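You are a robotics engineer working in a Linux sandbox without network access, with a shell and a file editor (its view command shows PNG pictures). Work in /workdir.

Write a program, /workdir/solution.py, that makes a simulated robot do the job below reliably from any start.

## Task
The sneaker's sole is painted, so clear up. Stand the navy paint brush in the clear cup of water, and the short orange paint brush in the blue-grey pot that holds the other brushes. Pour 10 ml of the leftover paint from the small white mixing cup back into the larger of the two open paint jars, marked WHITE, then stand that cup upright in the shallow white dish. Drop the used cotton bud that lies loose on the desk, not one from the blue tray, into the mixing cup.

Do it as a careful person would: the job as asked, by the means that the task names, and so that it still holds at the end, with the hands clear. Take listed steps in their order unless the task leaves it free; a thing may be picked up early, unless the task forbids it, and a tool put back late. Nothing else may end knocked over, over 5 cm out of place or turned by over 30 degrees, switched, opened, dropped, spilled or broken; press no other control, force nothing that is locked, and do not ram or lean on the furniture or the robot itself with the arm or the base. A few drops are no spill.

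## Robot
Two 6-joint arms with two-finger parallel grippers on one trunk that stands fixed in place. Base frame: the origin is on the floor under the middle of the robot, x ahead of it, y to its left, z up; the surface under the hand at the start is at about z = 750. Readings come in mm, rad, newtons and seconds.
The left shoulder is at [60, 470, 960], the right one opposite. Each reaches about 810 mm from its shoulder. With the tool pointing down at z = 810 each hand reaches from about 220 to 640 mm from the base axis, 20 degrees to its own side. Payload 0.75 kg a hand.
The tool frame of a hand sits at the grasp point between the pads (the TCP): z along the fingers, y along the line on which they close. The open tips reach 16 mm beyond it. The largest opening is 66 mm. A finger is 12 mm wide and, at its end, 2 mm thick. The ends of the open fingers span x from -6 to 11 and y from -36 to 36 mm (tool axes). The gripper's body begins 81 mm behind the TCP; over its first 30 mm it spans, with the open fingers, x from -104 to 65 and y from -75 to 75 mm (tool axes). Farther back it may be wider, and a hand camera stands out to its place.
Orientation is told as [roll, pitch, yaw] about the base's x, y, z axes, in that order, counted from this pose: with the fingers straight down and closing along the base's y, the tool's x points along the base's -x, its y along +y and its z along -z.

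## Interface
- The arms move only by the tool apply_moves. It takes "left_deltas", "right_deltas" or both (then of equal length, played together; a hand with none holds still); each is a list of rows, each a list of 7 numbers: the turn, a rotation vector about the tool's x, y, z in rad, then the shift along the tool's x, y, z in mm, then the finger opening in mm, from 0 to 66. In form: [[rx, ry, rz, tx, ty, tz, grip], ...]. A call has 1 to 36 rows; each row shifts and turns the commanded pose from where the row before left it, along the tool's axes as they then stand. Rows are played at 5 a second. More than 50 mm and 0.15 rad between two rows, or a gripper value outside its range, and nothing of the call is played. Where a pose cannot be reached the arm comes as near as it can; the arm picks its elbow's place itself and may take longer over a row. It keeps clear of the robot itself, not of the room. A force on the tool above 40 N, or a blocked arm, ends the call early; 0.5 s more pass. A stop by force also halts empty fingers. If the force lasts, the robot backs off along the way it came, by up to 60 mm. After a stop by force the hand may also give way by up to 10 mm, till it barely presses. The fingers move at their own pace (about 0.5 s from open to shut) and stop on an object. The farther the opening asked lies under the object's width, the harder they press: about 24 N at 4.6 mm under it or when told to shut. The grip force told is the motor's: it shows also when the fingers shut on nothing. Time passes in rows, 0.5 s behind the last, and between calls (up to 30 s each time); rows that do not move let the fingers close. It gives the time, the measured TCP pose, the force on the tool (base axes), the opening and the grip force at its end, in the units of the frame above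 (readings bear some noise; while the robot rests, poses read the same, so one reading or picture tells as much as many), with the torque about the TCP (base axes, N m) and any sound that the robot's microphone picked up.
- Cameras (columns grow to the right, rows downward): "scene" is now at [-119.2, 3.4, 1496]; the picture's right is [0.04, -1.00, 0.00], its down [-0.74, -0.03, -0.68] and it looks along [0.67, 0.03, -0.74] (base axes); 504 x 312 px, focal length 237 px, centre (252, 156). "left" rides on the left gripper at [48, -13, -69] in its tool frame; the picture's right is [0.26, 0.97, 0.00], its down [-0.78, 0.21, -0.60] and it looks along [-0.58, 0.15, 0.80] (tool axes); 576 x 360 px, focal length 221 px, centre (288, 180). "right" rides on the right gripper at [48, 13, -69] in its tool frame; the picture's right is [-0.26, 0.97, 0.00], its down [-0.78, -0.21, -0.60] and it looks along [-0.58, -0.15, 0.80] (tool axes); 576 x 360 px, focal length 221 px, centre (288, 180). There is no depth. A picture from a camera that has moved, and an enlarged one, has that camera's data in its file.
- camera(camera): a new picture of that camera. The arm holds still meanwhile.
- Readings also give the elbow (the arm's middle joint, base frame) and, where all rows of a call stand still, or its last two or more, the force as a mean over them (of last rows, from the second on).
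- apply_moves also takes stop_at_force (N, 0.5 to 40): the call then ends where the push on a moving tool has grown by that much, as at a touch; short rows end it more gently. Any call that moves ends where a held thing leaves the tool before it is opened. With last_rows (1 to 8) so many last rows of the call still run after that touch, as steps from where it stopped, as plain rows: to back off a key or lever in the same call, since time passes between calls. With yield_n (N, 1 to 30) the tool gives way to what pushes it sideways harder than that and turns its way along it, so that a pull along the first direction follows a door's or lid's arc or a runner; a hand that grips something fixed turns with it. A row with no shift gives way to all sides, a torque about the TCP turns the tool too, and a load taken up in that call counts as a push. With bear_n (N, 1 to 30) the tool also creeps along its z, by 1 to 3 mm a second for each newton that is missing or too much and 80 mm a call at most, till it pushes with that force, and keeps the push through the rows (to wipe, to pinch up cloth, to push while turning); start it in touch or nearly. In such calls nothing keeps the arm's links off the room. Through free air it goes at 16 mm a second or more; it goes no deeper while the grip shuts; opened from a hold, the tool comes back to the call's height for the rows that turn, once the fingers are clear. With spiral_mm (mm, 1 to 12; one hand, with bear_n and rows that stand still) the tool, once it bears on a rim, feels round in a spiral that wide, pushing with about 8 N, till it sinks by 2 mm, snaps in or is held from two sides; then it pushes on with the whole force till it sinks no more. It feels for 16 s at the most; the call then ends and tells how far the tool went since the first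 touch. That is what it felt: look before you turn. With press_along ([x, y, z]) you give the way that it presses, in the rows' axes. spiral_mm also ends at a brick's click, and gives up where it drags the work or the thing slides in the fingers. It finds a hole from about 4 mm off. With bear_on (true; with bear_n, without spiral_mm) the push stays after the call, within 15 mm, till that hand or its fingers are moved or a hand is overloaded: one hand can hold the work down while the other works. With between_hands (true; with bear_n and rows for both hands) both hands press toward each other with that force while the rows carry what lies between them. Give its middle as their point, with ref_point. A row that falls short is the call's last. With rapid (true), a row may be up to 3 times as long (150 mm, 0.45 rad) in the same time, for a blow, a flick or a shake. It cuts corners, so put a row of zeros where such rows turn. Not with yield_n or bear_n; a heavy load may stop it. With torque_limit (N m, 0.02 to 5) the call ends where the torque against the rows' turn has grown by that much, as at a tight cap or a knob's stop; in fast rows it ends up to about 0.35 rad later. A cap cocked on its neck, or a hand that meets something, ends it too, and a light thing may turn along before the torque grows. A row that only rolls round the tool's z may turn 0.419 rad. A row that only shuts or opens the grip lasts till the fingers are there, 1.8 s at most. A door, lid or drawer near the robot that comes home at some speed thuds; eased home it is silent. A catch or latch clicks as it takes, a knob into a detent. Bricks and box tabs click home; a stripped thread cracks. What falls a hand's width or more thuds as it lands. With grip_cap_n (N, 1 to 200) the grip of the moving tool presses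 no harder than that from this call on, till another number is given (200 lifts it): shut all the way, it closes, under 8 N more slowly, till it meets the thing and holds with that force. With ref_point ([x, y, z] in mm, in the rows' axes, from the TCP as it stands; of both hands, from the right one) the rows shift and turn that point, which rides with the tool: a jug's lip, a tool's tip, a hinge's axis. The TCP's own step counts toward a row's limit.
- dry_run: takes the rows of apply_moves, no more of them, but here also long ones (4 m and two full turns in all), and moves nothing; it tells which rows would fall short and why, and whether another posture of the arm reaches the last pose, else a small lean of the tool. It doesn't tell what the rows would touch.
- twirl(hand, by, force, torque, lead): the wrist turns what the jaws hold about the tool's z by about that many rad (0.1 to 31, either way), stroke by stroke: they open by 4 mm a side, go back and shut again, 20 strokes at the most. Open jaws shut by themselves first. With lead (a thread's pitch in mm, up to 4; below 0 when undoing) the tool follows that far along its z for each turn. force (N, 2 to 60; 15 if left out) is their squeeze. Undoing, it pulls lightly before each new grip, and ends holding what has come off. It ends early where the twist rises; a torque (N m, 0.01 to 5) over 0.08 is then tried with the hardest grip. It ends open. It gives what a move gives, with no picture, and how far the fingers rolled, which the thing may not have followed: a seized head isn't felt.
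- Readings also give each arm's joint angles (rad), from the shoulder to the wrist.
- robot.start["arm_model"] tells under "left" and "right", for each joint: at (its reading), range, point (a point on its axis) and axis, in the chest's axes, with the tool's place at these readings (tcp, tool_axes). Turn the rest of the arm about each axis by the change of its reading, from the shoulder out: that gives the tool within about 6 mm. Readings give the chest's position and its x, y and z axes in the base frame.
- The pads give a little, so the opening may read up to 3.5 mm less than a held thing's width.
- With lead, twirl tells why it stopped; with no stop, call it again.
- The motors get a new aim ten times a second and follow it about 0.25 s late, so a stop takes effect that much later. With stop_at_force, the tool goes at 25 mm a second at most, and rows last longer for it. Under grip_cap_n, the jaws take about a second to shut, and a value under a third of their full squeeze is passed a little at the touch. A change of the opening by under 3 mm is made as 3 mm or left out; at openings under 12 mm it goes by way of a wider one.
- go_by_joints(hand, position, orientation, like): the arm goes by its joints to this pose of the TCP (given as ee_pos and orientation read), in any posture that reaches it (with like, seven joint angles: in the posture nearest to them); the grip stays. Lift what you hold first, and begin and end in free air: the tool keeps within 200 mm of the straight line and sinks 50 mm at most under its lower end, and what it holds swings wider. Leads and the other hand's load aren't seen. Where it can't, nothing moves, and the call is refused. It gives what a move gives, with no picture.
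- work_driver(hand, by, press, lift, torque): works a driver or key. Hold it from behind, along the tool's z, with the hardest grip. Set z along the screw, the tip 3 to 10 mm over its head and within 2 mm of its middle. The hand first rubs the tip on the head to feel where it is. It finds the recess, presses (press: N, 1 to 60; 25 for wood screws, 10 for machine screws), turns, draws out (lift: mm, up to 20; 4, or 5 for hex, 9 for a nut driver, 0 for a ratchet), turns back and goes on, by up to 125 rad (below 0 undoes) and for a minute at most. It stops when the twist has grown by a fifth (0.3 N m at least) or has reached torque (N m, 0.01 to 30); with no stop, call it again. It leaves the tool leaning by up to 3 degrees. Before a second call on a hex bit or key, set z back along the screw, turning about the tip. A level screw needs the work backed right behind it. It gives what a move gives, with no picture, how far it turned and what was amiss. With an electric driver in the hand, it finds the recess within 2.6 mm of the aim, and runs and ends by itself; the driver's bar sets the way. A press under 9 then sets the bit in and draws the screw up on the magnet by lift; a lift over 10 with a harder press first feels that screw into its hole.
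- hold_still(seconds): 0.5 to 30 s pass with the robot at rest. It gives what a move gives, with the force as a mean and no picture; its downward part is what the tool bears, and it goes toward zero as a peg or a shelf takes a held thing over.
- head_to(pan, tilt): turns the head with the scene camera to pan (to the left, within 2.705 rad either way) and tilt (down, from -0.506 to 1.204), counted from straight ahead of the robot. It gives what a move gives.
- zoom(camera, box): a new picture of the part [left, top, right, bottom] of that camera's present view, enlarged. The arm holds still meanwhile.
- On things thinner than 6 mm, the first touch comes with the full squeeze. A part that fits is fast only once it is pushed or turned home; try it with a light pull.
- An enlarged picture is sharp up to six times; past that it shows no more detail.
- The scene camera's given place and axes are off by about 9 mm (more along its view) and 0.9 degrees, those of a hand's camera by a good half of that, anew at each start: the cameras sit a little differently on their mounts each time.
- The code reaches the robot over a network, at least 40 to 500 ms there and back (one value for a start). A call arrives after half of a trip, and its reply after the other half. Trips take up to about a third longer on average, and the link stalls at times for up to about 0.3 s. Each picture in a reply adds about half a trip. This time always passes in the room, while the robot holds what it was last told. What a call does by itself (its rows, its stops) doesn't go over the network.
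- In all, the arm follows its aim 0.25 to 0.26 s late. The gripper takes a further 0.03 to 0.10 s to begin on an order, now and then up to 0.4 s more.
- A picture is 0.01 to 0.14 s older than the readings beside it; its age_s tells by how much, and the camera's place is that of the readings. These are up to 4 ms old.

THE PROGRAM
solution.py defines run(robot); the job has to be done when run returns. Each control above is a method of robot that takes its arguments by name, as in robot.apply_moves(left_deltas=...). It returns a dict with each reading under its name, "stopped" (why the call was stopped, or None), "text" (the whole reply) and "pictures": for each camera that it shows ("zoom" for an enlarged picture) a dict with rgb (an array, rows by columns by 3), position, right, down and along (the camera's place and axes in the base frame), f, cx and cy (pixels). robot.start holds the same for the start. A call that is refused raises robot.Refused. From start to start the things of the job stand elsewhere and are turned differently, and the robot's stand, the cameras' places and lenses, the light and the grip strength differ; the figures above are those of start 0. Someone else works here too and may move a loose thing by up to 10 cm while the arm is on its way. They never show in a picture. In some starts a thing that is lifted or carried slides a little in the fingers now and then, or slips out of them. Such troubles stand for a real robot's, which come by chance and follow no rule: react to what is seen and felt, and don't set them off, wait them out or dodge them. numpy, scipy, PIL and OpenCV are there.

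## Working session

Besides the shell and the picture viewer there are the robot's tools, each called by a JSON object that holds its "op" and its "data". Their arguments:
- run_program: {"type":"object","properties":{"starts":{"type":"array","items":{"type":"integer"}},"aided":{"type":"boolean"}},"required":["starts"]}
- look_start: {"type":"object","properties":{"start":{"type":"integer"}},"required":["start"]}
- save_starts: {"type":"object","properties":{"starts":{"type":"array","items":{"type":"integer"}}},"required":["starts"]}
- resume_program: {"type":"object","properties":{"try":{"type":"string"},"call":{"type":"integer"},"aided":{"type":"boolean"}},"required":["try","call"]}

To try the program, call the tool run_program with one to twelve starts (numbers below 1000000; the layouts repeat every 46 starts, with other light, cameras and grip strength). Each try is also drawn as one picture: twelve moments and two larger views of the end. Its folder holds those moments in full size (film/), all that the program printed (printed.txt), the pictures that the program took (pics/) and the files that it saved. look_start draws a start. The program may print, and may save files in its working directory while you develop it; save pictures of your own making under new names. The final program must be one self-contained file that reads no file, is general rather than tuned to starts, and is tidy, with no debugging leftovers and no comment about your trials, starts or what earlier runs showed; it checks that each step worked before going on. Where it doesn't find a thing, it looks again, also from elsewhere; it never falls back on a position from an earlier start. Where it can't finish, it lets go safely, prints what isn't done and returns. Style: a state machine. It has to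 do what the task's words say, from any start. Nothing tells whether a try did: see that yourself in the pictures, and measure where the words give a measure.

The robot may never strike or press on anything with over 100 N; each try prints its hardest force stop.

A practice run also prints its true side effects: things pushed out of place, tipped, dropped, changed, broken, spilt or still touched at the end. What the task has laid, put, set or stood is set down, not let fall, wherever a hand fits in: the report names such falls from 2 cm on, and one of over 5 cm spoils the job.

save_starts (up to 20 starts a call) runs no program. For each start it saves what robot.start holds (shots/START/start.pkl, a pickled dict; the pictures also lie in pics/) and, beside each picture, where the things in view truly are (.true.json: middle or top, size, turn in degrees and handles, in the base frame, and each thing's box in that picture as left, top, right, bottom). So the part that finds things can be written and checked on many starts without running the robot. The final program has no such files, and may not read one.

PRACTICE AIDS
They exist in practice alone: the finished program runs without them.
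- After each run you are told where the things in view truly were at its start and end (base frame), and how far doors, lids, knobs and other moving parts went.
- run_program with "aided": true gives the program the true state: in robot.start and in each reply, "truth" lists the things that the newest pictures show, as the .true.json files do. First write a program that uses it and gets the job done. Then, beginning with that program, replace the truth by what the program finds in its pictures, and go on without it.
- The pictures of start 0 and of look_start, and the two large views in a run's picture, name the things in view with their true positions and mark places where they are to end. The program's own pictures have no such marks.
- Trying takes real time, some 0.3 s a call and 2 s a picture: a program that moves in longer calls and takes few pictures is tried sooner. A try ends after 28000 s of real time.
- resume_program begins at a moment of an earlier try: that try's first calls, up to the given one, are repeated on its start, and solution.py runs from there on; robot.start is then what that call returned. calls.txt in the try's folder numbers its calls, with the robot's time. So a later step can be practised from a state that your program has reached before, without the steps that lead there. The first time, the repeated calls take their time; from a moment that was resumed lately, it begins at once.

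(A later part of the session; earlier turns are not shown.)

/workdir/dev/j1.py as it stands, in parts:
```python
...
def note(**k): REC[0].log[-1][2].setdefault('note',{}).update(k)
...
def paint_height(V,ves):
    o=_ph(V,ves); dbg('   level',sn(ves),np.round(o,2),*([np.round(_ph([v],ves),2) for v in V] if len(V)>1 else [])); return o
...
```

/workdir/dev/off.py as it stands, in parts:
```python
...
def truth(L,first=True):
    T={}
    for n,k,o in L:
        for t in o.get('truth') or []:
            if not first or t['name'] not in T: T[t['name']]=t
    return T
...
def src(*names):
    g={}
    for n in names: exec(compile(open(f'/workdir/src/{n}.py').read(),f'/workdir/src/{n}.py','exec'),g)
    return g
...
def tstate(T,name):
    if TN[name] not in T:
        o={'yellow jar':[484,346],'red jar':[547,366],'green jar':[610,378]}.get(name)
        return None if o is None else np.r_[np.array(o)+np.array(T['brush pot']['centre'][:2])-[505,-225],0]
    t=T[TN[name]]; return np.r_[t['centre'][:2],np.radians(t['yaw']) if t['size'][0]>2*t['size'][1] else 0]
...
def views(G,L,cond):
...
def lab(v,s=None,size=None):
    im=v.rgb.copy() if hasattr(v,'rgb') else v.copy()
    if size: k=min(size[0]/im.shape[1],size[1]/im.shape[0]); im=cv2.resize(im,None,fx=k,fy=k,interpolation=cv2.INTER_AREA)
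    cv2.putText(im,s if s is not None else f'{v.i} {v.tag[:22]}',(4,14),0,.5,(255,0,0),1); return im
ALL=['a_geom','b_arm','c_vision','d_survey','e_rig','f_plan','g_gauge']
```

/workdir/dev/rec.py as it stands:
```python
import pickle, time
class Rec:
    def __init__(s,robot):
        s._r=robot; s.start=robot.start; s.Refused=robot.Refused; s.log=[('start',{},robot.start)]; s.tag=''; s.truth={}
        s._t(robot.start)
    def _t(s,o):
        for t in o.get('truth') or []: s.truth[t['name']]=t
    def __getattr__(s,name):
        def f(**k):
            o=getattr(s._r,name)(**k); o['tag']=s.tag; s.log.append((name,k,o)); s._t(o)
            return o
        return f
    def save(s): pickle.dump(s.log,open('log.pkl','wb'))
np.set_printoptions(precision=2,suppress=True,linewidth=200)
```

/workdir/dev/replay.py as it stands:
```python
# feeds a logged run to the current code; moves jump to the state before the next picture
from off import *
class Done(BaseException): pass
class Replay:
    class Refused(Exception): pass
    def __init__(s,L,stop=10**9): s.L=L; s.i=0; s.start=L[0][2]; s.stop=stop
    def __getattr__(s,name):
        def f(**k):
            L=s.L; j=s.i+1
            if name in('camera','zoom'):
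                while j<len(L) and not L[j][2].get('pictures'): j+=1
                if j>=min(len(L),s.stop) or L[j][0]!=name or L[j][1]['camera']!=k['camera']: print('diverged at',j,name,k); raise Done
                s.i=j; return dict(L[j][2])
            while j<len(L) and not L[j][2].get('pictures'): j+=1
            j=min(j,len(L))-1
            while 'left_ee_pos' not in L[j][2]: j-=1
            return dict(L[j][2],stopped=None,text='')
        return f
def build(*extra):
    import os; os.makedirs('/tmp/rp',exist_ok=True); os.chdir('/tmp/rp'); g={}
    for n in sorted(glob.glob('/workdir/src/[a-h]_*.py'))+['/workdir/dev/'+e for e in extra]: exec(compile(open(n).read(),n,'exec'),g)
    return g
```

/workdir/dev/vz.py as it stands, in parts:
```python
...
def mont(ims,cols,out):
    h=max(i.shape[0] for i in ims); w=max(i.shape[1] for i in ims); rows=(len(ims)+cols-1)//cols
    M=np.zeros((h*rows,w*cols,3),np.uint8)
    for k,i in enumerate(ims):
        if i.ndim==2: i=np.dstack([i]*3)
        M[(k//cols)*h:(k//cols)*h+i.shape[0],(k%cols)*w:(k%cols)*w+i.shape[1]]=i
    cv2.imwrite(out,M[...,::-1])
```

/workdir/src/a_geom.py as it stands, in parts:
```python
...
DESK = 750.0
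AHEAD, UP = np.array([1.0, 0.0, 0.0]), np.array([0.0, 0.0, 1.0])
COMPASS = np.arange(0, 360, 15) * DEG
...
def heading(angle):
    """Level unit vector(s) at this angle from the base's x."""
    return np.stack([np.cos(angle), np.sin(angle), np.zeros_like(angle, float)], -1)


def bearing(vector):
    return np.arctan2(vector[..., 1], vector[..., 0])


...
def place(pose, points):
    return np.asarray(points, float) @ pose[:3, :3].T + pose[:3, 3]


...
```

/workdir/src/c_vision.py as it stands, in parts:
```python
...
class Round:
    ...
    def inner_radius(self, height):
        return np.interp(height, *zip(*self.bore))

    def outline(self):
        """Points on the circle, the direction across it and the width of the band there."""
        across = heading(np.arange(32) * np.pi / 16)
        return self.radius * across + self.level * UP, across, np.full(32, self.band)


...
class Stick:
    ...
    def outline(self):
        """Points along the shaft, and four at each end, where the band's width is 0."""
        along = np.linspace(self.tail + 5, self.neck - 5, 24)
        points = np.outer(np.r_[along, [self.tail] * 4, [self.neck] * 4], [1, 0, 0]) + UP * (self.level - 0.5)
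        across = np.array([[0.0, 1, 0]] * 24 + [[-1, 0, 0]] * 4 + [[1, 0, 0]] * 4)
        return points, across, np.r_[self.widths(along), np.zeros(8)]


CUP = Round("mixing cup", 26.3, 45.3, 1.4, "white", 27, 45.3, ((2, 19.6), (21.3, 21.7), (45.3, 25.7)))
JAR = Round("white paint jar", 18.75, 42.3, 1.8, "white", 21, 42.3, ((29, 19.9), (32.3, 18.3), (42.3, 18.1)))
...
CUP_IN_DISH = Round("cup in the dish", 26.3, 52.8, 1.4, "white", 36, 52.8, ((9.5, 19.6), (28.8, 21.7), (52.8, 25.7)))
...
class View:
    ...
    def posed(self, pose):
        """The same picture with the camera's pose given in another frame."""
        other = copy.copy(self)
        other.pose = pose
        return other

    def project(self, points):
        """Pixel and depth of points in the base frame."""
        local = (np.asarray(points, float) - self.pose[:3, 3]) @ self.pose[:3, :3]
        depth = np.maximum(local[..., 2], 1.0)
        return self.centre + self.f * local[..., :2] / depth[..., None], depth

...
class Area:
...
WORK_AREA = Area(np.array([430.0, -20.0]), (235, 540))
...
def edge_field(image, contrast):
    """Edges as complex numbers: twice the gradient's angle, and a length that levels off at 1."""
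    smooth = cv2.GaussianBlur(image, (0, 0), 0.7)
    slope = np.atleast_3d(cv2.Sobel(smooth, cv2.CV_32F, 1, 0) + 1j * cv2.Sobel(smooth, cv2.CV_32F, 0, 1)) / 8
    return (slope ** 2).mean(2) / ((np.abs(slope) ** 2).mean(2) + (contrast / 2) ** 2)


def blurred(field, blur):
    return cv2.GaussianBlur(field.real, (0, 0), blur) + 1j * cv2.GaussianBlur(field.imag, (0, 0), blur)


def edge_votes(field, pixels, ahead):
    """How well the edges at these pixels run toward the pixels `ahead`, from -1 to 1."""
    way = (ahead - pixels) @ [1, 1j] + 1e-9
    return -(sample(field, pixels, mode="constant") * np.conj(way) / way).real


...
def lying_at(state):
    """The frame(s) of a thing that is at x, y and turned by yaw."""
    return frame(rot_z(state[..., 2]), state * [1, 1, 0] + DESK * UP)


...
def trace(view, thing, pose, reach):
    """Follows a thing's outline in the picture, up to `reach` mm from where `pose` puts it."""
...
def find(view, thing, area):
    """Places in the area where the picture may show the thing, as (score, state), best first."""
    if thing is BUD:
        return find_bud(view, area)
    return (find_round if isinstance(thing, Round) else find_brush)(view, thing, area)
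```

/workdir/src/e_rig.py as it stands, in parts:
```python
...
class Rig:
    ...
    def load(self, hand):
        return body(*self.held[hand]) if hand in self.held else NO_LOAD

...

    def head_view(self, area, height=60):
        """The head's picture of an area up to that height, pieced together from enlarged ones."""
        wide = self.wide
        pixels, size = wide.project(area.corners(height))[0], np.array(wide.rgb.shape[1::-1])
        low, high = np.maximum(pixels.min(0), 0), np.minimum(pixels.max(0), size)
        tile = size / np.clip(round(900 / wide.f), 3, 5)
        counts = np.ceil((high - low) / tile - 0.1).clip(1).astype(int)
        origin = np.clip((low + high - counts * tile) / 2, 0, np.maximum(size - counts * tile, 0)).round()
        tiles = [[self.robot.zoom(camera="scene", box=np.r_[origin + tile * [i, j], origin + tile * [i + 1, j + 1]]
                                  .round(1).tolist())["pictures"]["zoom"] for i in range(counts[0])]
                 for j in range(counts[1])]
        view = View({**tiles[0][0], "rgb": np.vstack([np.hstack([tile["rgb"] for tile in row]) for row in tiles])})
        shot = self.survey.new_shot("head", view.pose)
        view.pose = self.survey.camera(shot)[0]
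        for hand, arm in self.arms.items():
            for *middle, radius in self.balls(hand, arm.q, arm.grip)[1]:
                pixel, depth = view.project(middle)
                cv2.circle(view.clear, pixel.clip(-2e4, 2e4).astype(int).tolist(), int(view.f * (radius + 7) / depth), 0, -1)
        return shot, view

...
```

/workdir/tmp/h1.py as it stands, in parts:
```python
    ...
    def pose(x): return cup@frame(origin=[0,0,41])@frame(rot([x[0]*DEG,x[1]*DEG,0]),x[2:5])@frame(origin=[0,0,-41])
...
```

```bash
cd /workdir && for r in runs/01[349]_*; do grep -B1 -E "MOVED" $r/dbg.txt | grep -v "^--" | awk -v r=${r#runs/} '/MOVED/{print r, prev " => " $0} {prev=substr($0,1,40)}' | cut -c1-170 | head -4; done | head -60
```

```text
014_start0    watch 0.97/1.0/3.0 =>    MOVED 67 navy paint brush [470.0, -11.0, 856.0] [462.0, -15.0, 853.0] t 120.7
014_start0    MOVED 67 navy paint brush [470.0, -11 =>    MOVED 69 navy paint brush [462.0, -15.0, 853.0] [481.0, -33.0, 844.0] t 124.7
014_start0    look r 2mm  +1 [-0.8 -0.3] =>    MOVED 88 short orange paint brush [296.0, 21.0, 753.0] [294.0, 10.0, 754.0] t 156.3
014_start0    watch 0.80/0.9/4.7 =>    MOVED 99 short orange paint brush [527.0, -233.0, 829.0] [521.0, -220.0, 822.0] t 176.7
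014_start1    watch 0.97/1.0/2.7 =>    MOVED 81 navy paint brush [441.0, -68.0, 856.0] [432.0, -72.0, 845.0] t 125.1
014_start1    watch 0.97/0.5/3.2 =>    MOVED 115 short orange paint brush [513.0, -305.0, 839.0] [521.0, -323.0, 821.0] t 181.8
014_start1    look r 2mm *bud 0.98/1.0 +0 [-5.4 -7. =>    MOVED 243 cotton bud [556.0, -80.0, 752.0] [550.0, -72.0, 754.0] t 392.6
014_start1    watch 0.97/0.7/1.9 =>    MOVED 265 cotton bud [264.0, 197.0, 802.0] [272.0, 195.0, 800.0] t 420.8
014_start2    watch 0.88/1.0/0.5 =>    MOVED 124 short orange paint brush [520.0, -290.0, 834.0] [520.0, -275.0, 821.0] t 252.8
014_start2    watch 0.99/0.8/2.0 =>    MOVED 234 cotton bud [324.0, 341.0, 804.0] [323.0, 339.0, 796.0] t 452.8
014_start4    watch 0.99/1.0/2.8 =>    MOVED 67 navy paint brush [460.0, -136.0, 855.0] [447.0, -131.0, 844.0] t 133.1
014_start4    watch 0.94/0.9/0.0 =>    MOVED 101 short orange paint brush [500.0, -345.0, 833.0] [492.0, -340.0, 823.0] t 202.3
014_start5    look r 3mm  +1 [ 2.7 -0.2] =>    MOVED 58 navy paint brush [371.0, -282.0, 753.0] [372.0, -291.0, 753.0] t 102.7
014_start5    watch 0.95/0.6/2.9 =>    MOVED 72 navy paint brush [512.0, -12.0, 855.0] [519.0, -11.0, 842.0] t 126.7
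014_start5    watch 0.86/1.0/0.0 =>    MOVED 109 short orange paint brush [523.0, -237.0, 833.0] [522.0, -225.0, 822.0] t 187.4
014_start6    watch 0.80/0.8/4.6 =>    MOVED 109 short orange paint brush [520.0, -278.0, 828.0] [518.0, -273.0, 821.0] t 140.4
014_start6    watch 0.94/0.8/1.7 =>    MOVED 221 cotton bud [228.0, 324.0, 805.0] [223.0, 325.0, 795.0] t 321.5
019_start0    watch 1.00/1.0/2.9 =>    MOVED 80 navy paint brush [466.0, -18.0, 852.0] [484.0, -34.0, 844.0] t 129.4
019_start0    touch 1.3 =>    MOVED 103 short orange paint brush [296.0, 21.0, 753.0] [293.0, 11.0, 754.0] t 160.7
019_start0    touch -1.0 =>    MOVED 127 short orange paint brush [294.0, 12.0, 754.0] [289.0, 5.0, 754.0] t 194.2
019_start0    watch 0.91/1.0/0.0 =>    MOVED 142 short orange paint brush [526.0, -237.0, 836.0] [523.0, -224.0, 822.0] t 219.4
019_start12    watch 0.98/1.0/2.8 =>    MOVED 94 navy paint brush [477.0, -93.0, 855.0] [478.0, -84.0, 842.0] t 163.2
019_start12    watch 0.85/0.8/3.1 =>    MOVED 135 short orange paint brush [525.0, -329.0, 836.0] [522.0, -321.0, 822.0] t 230.3
019_start12    touch 0.6 =>    MOVED 261 cotton bud [549.0, -91.0, 752.0] [557.0, -87.0, 752.0] t 470.5
019_start12    watch 1.00/0.6/2.1 =>    MOVED 317 cotton bud [239.0, 239.0, 812.0] [239.0, 240.0, 799.0] t 558.1
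019_start3    watch 1.00/0.9/2.9 =>    MOVED 100 navy paint brush [479.0, -82.0, 855.0] [470.0, -76.0, 842.0] t 147.7
019_start3    watch 0.87/1.0/0.6 =>    MOVED 143 short orange paint brush [526.0, -288.0, 849.0] [522.0, -273.0, 822.0] t 206.3
019_start3    watch 0.98/0.6/2.4 =>    MOVED 265 cotton bud [242.0, 292.0, 824.0] [250.0, 283.0, 792.0] t 389.8
019_start4    watch 0.99/1.0/2.8 =>    MOVED 70 navy paint brush [456.0, -133.0, 856.0] [447.0, -133.0, 844.0] t 132.4
019_start4    touch 0.5 =>    MOVED 98 short orange paint brush [259.0, -158.0, 753.0] [244.0, -158.0, 754.0] t 179.5
019_start4    watch 0.93/0.9/0.6 =>    MOVED 110 short orange paint brush [513.0, -342.0, 831.0] [521.0, -330.0, 822.0] t 206.7
019_start4    watch 0.92/0.6/2.6 =>    MOVED 230 cotton bud [366.0, 272.0, 808.0] [366.0, 273.0, 796.0] t 423.4
019_start6    look r 3mm  +1 [-0.4  1. ] =>    MOVED 54 navy paint brush [297.0, -205.0, 753.0] [271.0, -255.0, 753.0] t 95.9
019_start6    watch 0.97/1.0/2.9 =>    MOVED 98 navy paint brush [466.0, -80.0, 888.0] [467.0, -77.0, 844.0] t 161.8
019_start6    watch 0.91/0.7/4.6 =>    MOVED 138 short orange paint brush [521.0, -279.0, 833.0] [522.0, -273.0, 822.0] t 225.3
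019_start6    watch 0.99/0.8/1.1 =>    MOVED 257 cotton bud [223.0, 329.0, 811.0] [221.0, 330.0, 799.0] t 412.5
019_start7    touch 0.0 =>    MOVED 64 navy paint brush [269.0, -319.0, 753.0] [262.0, -327.0, 753.0] t 107.8
019_start7    touch 0.8 =>    MOVED 92 navy paint brush [260.0, -328.0, 753.0] [252.0, -334.0, 753.0] t 144.9
019_start7    watch 1.00/1.0/3.2 =>    MOVED 107 navy paint brush [473.0, -48.0, 862.0] [483.0, -48.0, 844.0] t 168.3
019_start7    touch -1.6 =>    MOVED 166 short orange paint brush [233.0, -121.0, 753.0] [243.0, -121.0, 754.0] t 250.8
019_start8    watch 0.97/1.0/3.1 =>    MOVED 68 navy paint brush [438.0, -133.0, 856.0] [435.0, -136.0, 849.0] t 108.8
019_start8    MOVED 68 navy paint brush [438.0, -13 =>    MOVED 70 navy paint brush [435.0, -136.0, 849.0] [454.0, -146.0, 846.0] t 112.7
019_start9    touch 0.4 =>    MOVED 89 navy paint brush [281.0, -379.0, 753.0] [273.0, -370.0, 754.0] t 135.9
019_start9    watch 1.00/0.9/2.8 =>    MOVED 104 navy paint brush [422.0, -161.0, 854.0] [414.0, -162.0, 844.0] t 164.0
019_start9    touch -1.7 =>    MOVED 171 short orange paint brush [352.0, -77.0, 753.0] [360.0, -78.0, 755.0] t 259.3
```

```bash
cd /workdir && grep -vE "look_over|recover|   cup|   sticks" runs/019_start9/dbg.txt | cut -c1-150 | sed -n '1,70p'
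```

```text
== wake:navy t=0 call 1
== calibrate:navy t=4 call 11 left
== calibrate:navy t=33 call 23 right
== inspect_pot:navy t=60 call 37
   look r 2mm  +2 [-0.6 -1. ]
== search:navy t=66 call 41 cotton bud
   buds 0.89[465. -62.] 0.89[ 461. -358.] 0.66[606. 371.] 0.63[664. 454.] 0.58[ 485. -197.] 0.53[ 494. -293.] 0.53[ 487. -161.] 0.51[ 637. -389.]
   look r 0mm  +0 
   buds 0.90[455. -68.]
   grasp right  tilt 20 bank 10 skew 15 1
== pick:navy t=74 call 45
   look r 2mm  +1 [0.5 0.4]
   touch 0.1
   touch 1.4
   shut: width 0.0 force [ 4.4  0.9 -3.4] toe z 5.2
   hold1 0.35 [ 0.  -1.3  0.8] [-0.7  0.5  1.7] width 0.0  ('true', [26.0, -18.0, 59.0])
   !! Trouble('the navy brush is not in the hand')
   grasp right  tilt 0 bank -10 skew 15 1
== pick:navy t=107 call 72
   look r 0mm *navy 1.00/0.6 +0 [12.9  8. ]
   touch 0.4
   touch 0.4
   MOVED 89 navy paint brush [281.0, -379.0, 753.0] [273.0, -370.0, 754.0] t 135.9
   shut: width 4.6 force [ 3.2  2.7 -0.8] toe z 1.9
   hold1 0.83 [ 0.3 -0.5 -0.2] [ 2.9 -0.5  3.1] width 4.6  ('true', [8.0, 4.0, -1.0])
== insert:navy t=141 call 93
   look r 0mm  +0 
   watch 0.99/1.0/0.0
   hold2 0.61 [ 0.2 -0.5  0. ] [3.6 0.  0.1] width 4.3  ('true', [11.0, -0.0, -4.0])
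   watch 1.00/0.9/2.8
   MOVED 104 navy paint brush [422.0, -161.0, 854.0] [414.0, -162.0, 844.0] t 164.0
== verify_stick:navy t=168 call 106
   look r 1mm  +2 [-0.6 -0.1]
   grasp right relay tilt -30 bank 0 skew 0 -1
== pick:orange t=181 call 118
   look r 1mm  +1 [ 1.3 -0.1]
   touch -2.5
   shut: width 4.3 force [-4.5 -7.9  2. ] toe z -2.2
   hold1 0.00 [-0.  0. -0.] [0. 0. 0.] width 4.3  ('true', [17.0, -2.0, -18.0])
== lay_down:orange t=212 call 140
   look r 1mm  +2 
   grasp right  tilt 20 bank 0 skew 15 -1
== pick:orange t=231 call 155
   look r 0mm *orange 0.98/1.0 +0 [0.3 0.3]
   touch -1.7
   MOVED 171 short orange paint brush [352.0, -77.0, 753.0] [360.0, -78.0, 755.0] t 259.3
   shut: width 4.9 force [3.7 6.5 5.2] toe z -1.7
   hold1 0.00 [-0.  0.  0.] [-0.  0.  0.] width 4.9  ('true', [-6.0, 4.0, -1.0])
== insert:orange t=264 call 175
   !! Trouble('no clear way for the right arm')
   hold1 0.00 [-0.  0.  0.] [-0.  0.  0.] width 4.9  ('true', [-6.0, 4.0, -1.0])
   !! Trouble('no clear way for the right arm')
   hold1 0.00 [-0.  0.  0.] [-0.  0.  0.] width 4.9  ('true', [-6.0, 3.0, -1.0])
   !! Trouble('no clear way for the right arm')
   hold1 0.00 [-0.  0.  0.] [-0.  0.  0.] width 4.9  ('true', [-6.0, 4.0, -1.0])
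   !! Trouble('no clear way for the right arm')
   hold1 0.00 [-0.  0.  0.] [-0.  0.  0.] width 4.9  ('true', [-6.0, 4.0, -1.0])
   !! Trouble('no clear way for the right arm')
   hold1 0.00 [-0.  0.  0.] [-0.  0.  0.] width 4.9  ('true', [-6.0, 4.0, -1.0])
   !! Trouble('no clear way for the right arm')
   hold1 0.00 [-0.  0.  0.] [-0.  0.  0.] width 4.9  ('true', [-6.0, 4.0, -1.0])
   !! Trouble('no clear way for the right arm')
   hold1 0.00 [-0.  0.  0.] [-0.  0.  0.] width 4.9  ('true', [-6.0, 4.0, -1.0])
   !! Trouble('no clear way for the right arm')
   hold1 0.00 [-0.  0.  0.] [-0.  0.  0.] width 4.9  ('true', [-6.0, 4.0, -1.0])
   !! Trouble('no clear way for the right arm')
   hold1 0.00 [-0.  0.  0.] [-0.  0.  0.] width 4.9  ('true', [-6.0, 4.0, -0.0])
   !! Trouble('no clear way for the right arm')
   hold1 0.00 [-0.  0.  0.] [-0.  0.  0.] width 4.9  ('true', [-6.0, 4.0, -1.0])
   !! Trouble('no clear way for the right arm')
```

```bash
cd /workdir && ./py tmp/rt.py 019_start9 180 2>&1 | tail -14 | cut -c1-200; grep -n -B3 -A3 "no clear" runs/019_start12/dbg.txt | cut -c1-150
```

```text
trouble: the navy brush is not in the hand
start [355.29 -39.65 828.99] [ 1.04  1.    0.75 -0.22  1.69  2.59] goal [ 495.72 -309.37  985.21] [0.05 0.14 1.95 1.13 0.87 1.45]
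ends [np.float64(48.125752360838305), np.float64(21.000000000000114)]
0 jr 0.20 1 jump 0.07 room -7 13 23 [ 449.37 -169.07  915.  ]
850 jr 0.20 1 jump 0.07 room -6 14 24 [ 448.83 -168.54  922.69]
890 jr 0.13 2 jump 0.07 room -4 17 27 [ 449.47 -166.79  937.92]
930 jr 0.17 4 jump 0.07 room -5 10 29 [378.35 -80.96 926.24]
970 jr 0.01 2 jump 0.07 room -4 8 33 [353.57 -50.99 942.99]
1010 jr 0.03 4 jump 0.07 room 5 8 35 [345.13 -63.81 941.64]
1060 jr -0.12 4 jump 0.07 room 4 7 40 [346.02 -62.6  931.31]
1120 jr -0.20 4 jump 0.07 room 12 7 48 [341.27 -69.74 927.26]
118-   shut: width 3.6 force [12.2 -8.8 -0.3] toe z 0.7
119-   hold1 0.68 [ 1.9 20.5  0.8] [9.5 0.5 2.2] width 3.6  ('true', [-4.0, -3.0, 2.0])
120-== insert:bud t=534 call 299
121:   !! Trouble('no clear way for the left arm')
122-== recover:bud t=534 call 299
123-   hold1 0.66 [ 1.2 20.3  0.5] [9.8 0.4 2. ] width 3.6  ('true', [-4.0, -3.0, 2.0])
124-== look_over:bud t=536 call 301
```

```bash
cd /workdir && cat > tmp/p1.py <<'E'
from off import *
G=src(*ALL); globals().update(G)
ims=[]
for run in ('019_start0','019_start3','019_start6'):
    L=load(run)
    V=views(G,L,lambda t,n,k:t.startswith('pour') and n=='camera')
    for v in V[1:4]:
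        im=v.rgb.copy()
        for u in v.project(place(lying_at(v.note['marks'][JAR.name]),JAR.outline()[0]))[0]:
            if abs(u).max()<2000: cv2.circle(im,tuple(u.astype(int)),1,(255,0,0),-1)
        ims.append(lab(im,f'{run[-2:]} {v.i} {v.tag}'))
mont(ims,3,'tmp/a.png')
E
./py tmp/p1.py
```

```text
(no output)
```

View /workdir/tmp/a.png

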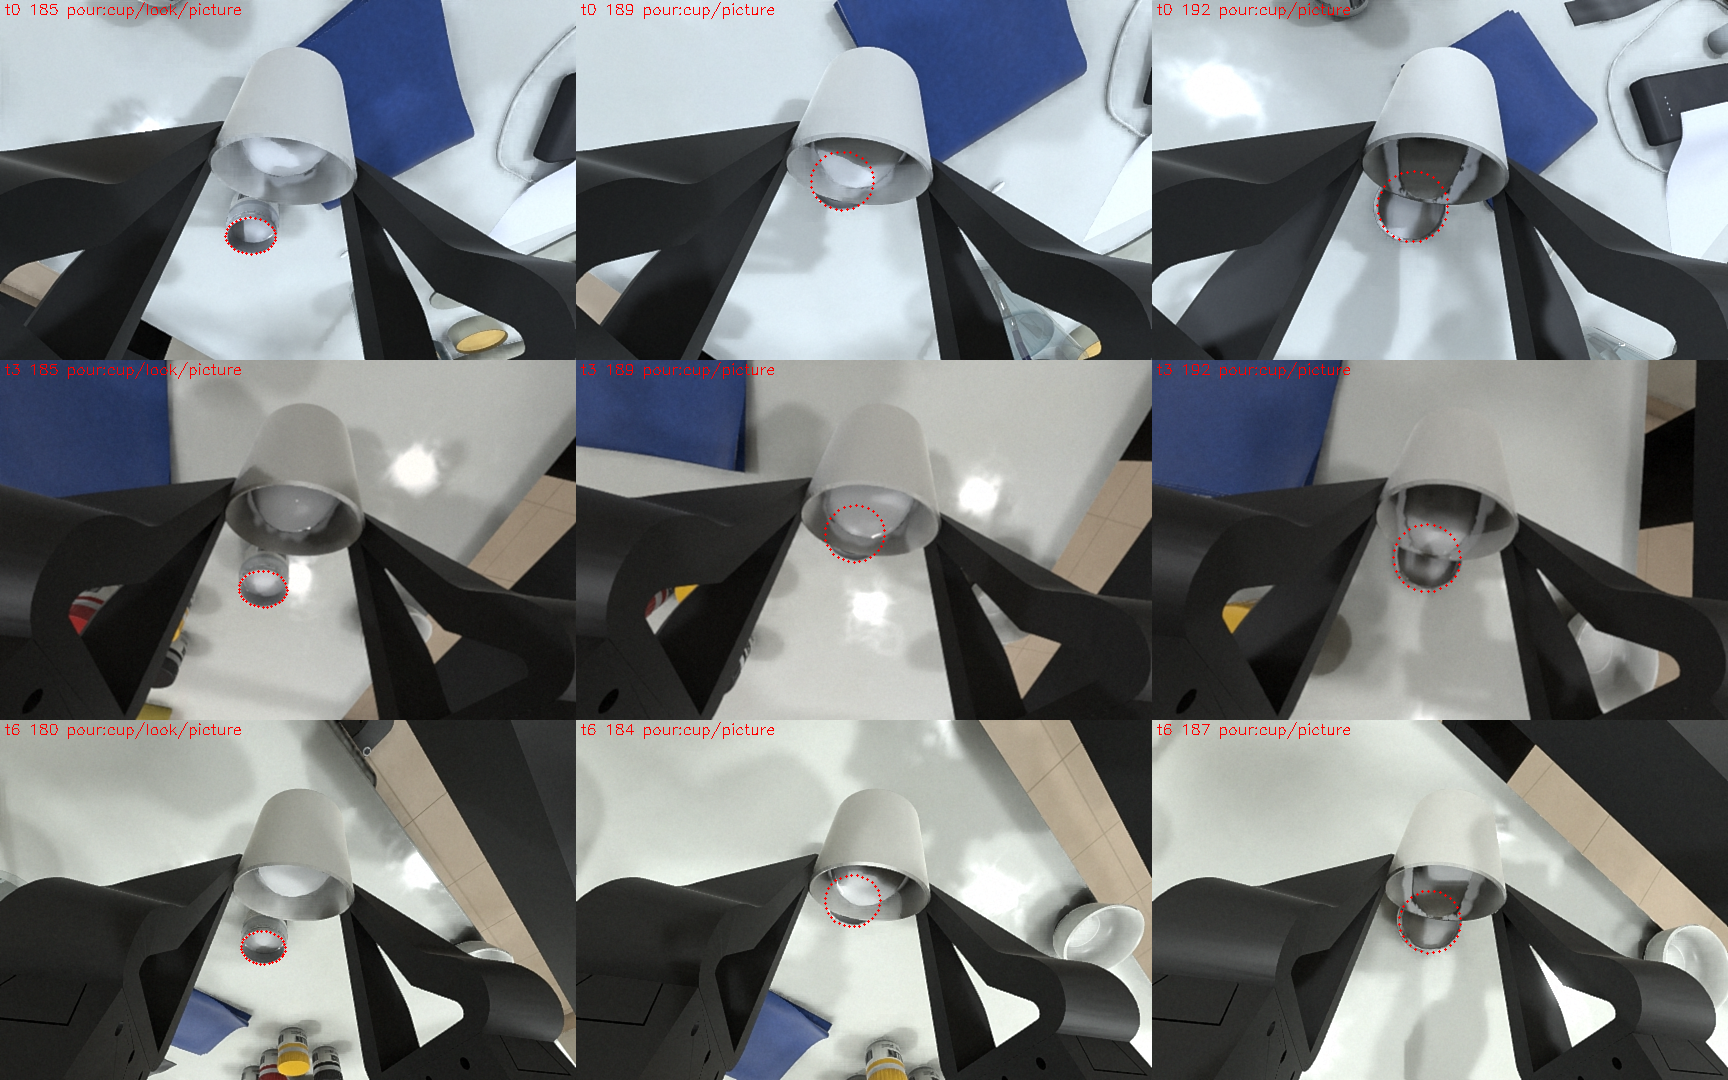

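```bash
cd /workdir && cat > tmp/p2.py <<'E'
from off import *
G=src(*ALL); globals().update(G)
ims=[]
for run in ('019_start0','019_start3','019_start6','019_start4','019_start12'):
    L=load(run)
    for tag,ves in (('gauge',CUP),('verify_cup',CUP_IN_DISH)):
        v=views(G,L,lambda t,n,k:t.startswith(tag) and n=='zoom')[-1 if ves is not CUP else 1]
        own=v.posed(np.linalg.inv(lying_at(v.note['marks'][ves.name]))@v.pose); c,h=paint_height([own],ves)
        im=v.rgb.astype(float); uv=own.project(ves.outline()[0])[0]; lo,hi=np.maximum(uv.min(0)-12,0).astype(int),(uv.max(0)+12).astype(int)
        im=im[lo[1]:hi[1],lo[0]:hi[0]]; a,b=np.percentile(im,[1,99.5]); k=330/im.shape[1]; im=cv2.resize(np.uint8(np.clip((im-a)/(b-a),0,1)*255),None,fx=k,fy=k,interpolation=cv2.INTER_CUBIC)
        for u in own.project(ves.inner_radius(h)*heading(COMPASS)+h*UP)[0]: cv2.circle(im,tuple(((u-lo)*k).astype(int)),1,(255,0,0),-1)
        ims.append(lab(im,f'{run[-2:]} {tag} {h:.1f} c{c:.2f}'))
mont(ims[0::2]+ims[1::2],5,'tmp/a.png')
E
./py tmp/p2.py
```

```text
(no output)
```

View /workdir/tmp/a.png

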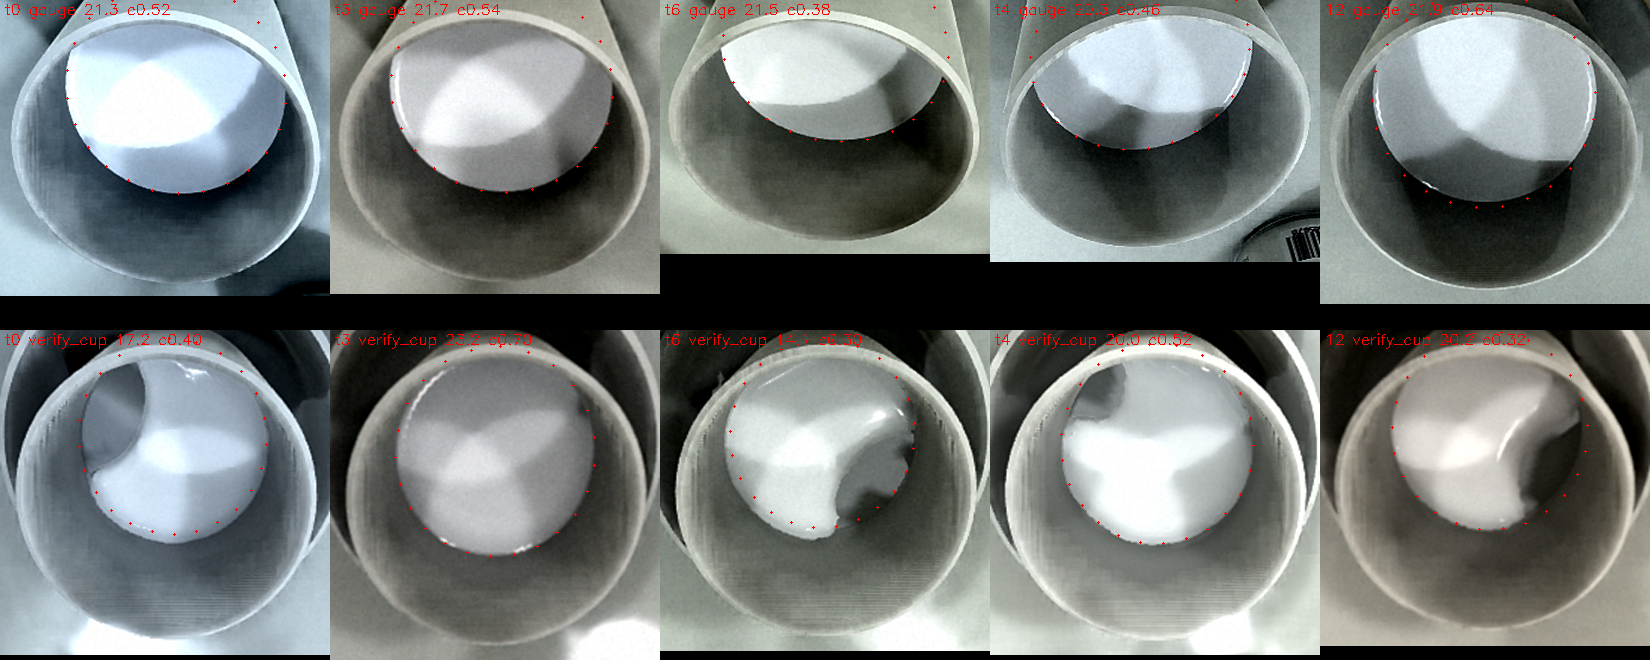

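```bash
cd /workdir && cat > tmp/p3.py <<'E'
from off import *
G=src(*ALL); globals().update(G)
ims=[]; ves=JAR
for run in ('019_start0','019_start3','019_start6','019_start4','019_start12'):
    L=load(run)
    for v in views(G,L,lambda t,n,k:t.startswith('pour') and n=='zoom'):
        own=v.posed(np.linalg.inv(lying_at(v.note['marks'][ves.name]))@v.pose); c,h=paint_height([own],ves)
        im=v.rgb.astype(float); uv=own.project(ves.outline()[0])[0]; lo,hi=np.maximum(uv.min(0)-12,0).astype(int),(uv.max(0)+12).astype(int)
        im=im[lo[1]:hi[1],lo[0]:hi[0]]; a,b=np.percentile(im,[1,99.5]); k=330/im.shape[1]; im=cv2.resize(np.uint8(np.clip((im-a)/(b-a),0,1)*255),None,fx=k,fy=k,interpolation=cv2.INTER_CUBIC)
        for u in own.project(ves.inner_radius(h)*heading(COMPASS)+h*UP)[0]: cv2.circle(im,tuple(((u-lo)*k).astype(int)),1,(255,0,0),-1)
        ims.append(lab(im,f'{run[-2:]} {h:.1f} c{c:.2f}'))
mont(ims[0::2]+ims[1::2],5,'tmp/a.png')
E
./py tmp/p3.py; for s in 0 3 6 4 12; do sed -n '/== pour/,/== stand_cup/p' runs/019_start$s/dbg.txt | grep -E "hold|==" | awk '/hold/{for(i=1;i<=NF;i++) if($i=="tilt") printf "%s(%s) ",$(i+1),$2} /==/{printf "%s ",$3}'; echo; done; cat dev/x1.py | head -40
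```

```text
t=267 0.4(0.63) 35.3(0.53) 44.9(0.59) 73.8(0.63) 76.0(0.63) 35.9(0.53) t=319 
t=250 0.9(0.71) 35.2(0.53) 44.7(0.44) 70.6(0.37) 71.6(0.41) 74.3(0.42) 34.8(0.52) t=298 
t=271 0.1(0.68) 34.6(0.52) 44.8(0.56) 73.3(0.45) 75.4(0.46) 35.3(0.52) t=315 
t=276 0.3(0.67) 34.3(0.61) 45.8(0.52) 76.3(0.50) 78.8(0.53) 34.2(0.60) t=328 
t=298 0.5(0.74) 35.5(0.63) 44.9(0.65) 75.8(0.52) 76.4(0.54) 33.8(0.65) t=357 

np.set_printoptions(precision=1,suppress=True,linewidth=200)
def run(robot):
    h='left'; LOG=open('dbg.txt','w'); rng=np.random.default_rng(1)
    off=np.array([-0.02337, -0.01293, 0.01101, 0.03767, 0.02326, -0.05098])
    rig=Rig(robot); rig.survey.offsets=lambda hand: off; arm=rig.arms[h]; arm.grip=24.
    arm.go_afresh(shifted(arm.pose,25*UP))
    def bud():
        t=[t for t in robot.hold_still(seconds=.5)['truth'] if t['name']=='cotton bud'][0]; return np.array(t['centre'],float)+[-2,2.6,0],t['yaw']*DEG
    def toe(): return place(rig.tool(h),[[x,y*arm.width/2,16] for x in(-5.5,8.3) for y in(-1,1)])[:,2].min()-750
    HOME=np.array([370.,90,750])
    for rep in range(42):
        S=rep%3; c,by=bud()
        for n in range(999):
            skew=rng.choice([-60,-50,-40,40,50,60] if n<500 else [-20,0,20])*DEG*(rep>0); yaw=by+skew+rng.choice([0,np.pi]); tilt=rng.choice([-30,-20,-10,0,10,20,30,40,45,50] if rep else [30])*DEG
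            spot=np.r_[c[:2],750]-14*heading(yaw-skew); tp=[1.4+6.9*np.sign(tilt),0,16]; low=frame(tool_axes(yaw,tilt),spot,tp); home=frame(low[:3,:3],HOME,tp)
            if min(joint_room(rig.joints(h,shifted(p,z*UP))) for p in(low,home) for z in(0,60))>.1 and abs(rig.joints(h,low)-arm.q).max()<2: break
        o=f'S{S} tilt {tilt/DEG:.0f} skew {skew/DEG:.0f}'; W=float(24+10*abs(np.tan(skew)))
        try:
            arm.grip=W; rig.drive(h,shifted(low,45*UP),3); rig.slide(h,shifted(low,22*UP),within=2.5); rig.slide(h,shifted(low,7*UP),6); o+=f' toe {toe():.1f}'
            arm.touch_down()
            o+=f' > {toe():.1f} Fz {arm.force[2]} xy {(place(rig.tool(h),tp)-spot)[:2]}'
            if S==0: arm.set_grip(0.,grip_cap_n=200)
            if S==1: arm.grip=0.; arm.send([[0.]*6+[float(w)] for w in [*np.arange(W-4,0,-4),0,0,0]],grip_cap_n=200)
            if S==2: arm.set_grip(0.,grip_cap_n=6); o+=f' w6 {arm.width}'; arm.set_grip(0.,grip_cap_n=200)
            o+=f' | {toe():.1f} w {arm.width}'
        except Trouble as e: o+=' STOP '+str(e)[:95]; arm.set_grip(0.)
        try:
            rig.slide(h,shifted(low,25*UP),8); c,by=bud(); o+=f' up {arm.width} {place(np.linalg.inv(rig.tool(h)),c)-tp} d {((yaw-by+np.pi/2)%np.pi-np.pi/2)/DEG:.0f}'
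            rig.slide(h,shifted(home,25*UP),20,within=3)
            rig.slide(h,shifted(home,6*UP),5); arm.set_grip(24.); rig.slide(h,shifted(home,45*UP),12)
        except Trouble as e: o+=' STOP2 '+str(e)[:95]; arm.set_grip(24.)
        print(o,file=LOG,flush=True)
```

View /workdir/tmp/a.png

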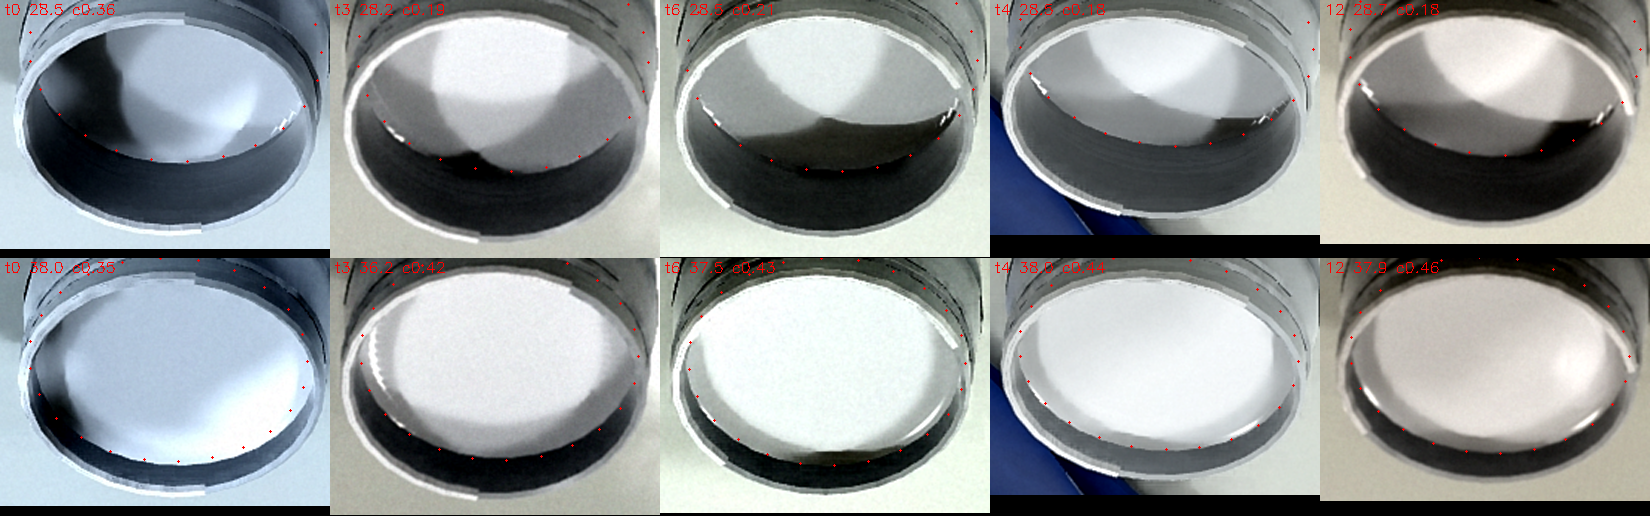

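```bash
cd /workdir && cat > tmp/j8.py <<'E'
from off import *
G=src(*ALL); globals().update(G)
def wall(view,field,th,mid,r):
    eye=view.pose[:3,3]-mid; b=bearing(eye)
    near=heading(b+np.linspace(-1.2,1.2,16)); sides=np.repeat(heading(b+np.array([1.55,-1.55])),8,0); hs=np.tile(np.linspace(2,.6*th.height,8),2)[:,None]
    P=np.vstack([r*near,r*sides+hs*UP])+mid; D=np.vstack([np.cross(UP,near),np.tile(UP,(16,1))])
    v=edge_votes(field,view.project(P)[0],view.project(P+.2*D)[0]); return v[:16].mean(),v[16:].mean()
for run in sorted(glob.glob('runs/01[49]_*')):
    L=load(run[5:]); T=truth(L); V=views(G,L,lambda t,n,k:'head_view' in t and 'look_over' in t)
    if not V or not T: continue
    v=V[0]; o=run[5:]; f=blurred(edge_field(v.log,.06),1.)
    for th in (JAR,):
        t=tstate(T,th.name)
        for sc,st in find(v,th,Area(WORK_AREA.middle,(330,540)))[:6]:
            q=trace(v,th,lying_at(st),3.)
            if q.clear: o+=' | %s%.2f'%('*'*int(np.linalg.norm(st[:2]-t[:2])<22),sc)+'@%d,%d'%(st[0],st[1])+' %.2f %.2f'%wall(v,f,th,np.r_[st[:2],DESK],20.5)
    print(o)
E
./py tmp/j8.py
```

```text
014_start0 | 0.82@673,312 0.00 -0.04 | *0.64@427,169 0.45 0.36 | 0.52@415,167 0.23 0.29
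014_start1 | *0.72@320,98 0.36 0.35 | 0.72@703,241 -0.00 0.04
014_start2 | 0.73@692,279 0.00 -0.07 | *0.72@312,177 0.35 0.32
014_start4 | 0.71@709,219 -0.00 0.02 | *0.69@448,83 0.32 0.35
014_start5 | *0.77@463,270 0.40 0.42 | 0.76@711,330 -0.00 0.03 | *0.50@451,262 0.10 0.10 | 0.49@691,326 0.00 -0.02
014_start6 | 0.81@698,290 0.00 -0.03 | *0.74@355,139 0.43 0.37
019_start0 | 0.81@673,312 0.00 -0.02 | *0.63@427,170 0.37 0.42 | 0.53@415,167 0.26 0.39
019_start12 | *0.81@316,58 0.36 0.72 | 0.72@698,231 -0.01 0.14 | 0.60@230,-67 0.09 0.16
019_start3 | 0.75@703,275 -0.01 -0.03 | *0.68@404,230 0.40 0.31 | *0.45@393,224 0.19 0.27
019_start4 | 0.71@709,219 -0.00 0.02 | *0.69@448,83 0.32 0.35
019_start6 | 0.81@698,290 0.00 -0.03 | *0.74@355,139 0.43 0.37
019_start7 | 0.77@643,286 -0.00 0.02 | *0.76@264,91 0.25 0.58
019_start8 | 0.78@680,216 0.00 0.06 | *0.71@339,137 0.33 0.25
019_start9 | *0.73@413,184 0.43 0.31 | 0.62@253,-99 0.41 0.22 | 0.59@676,257 -0.00 0.00 | *0.46@401,177 0.19 0.26
```

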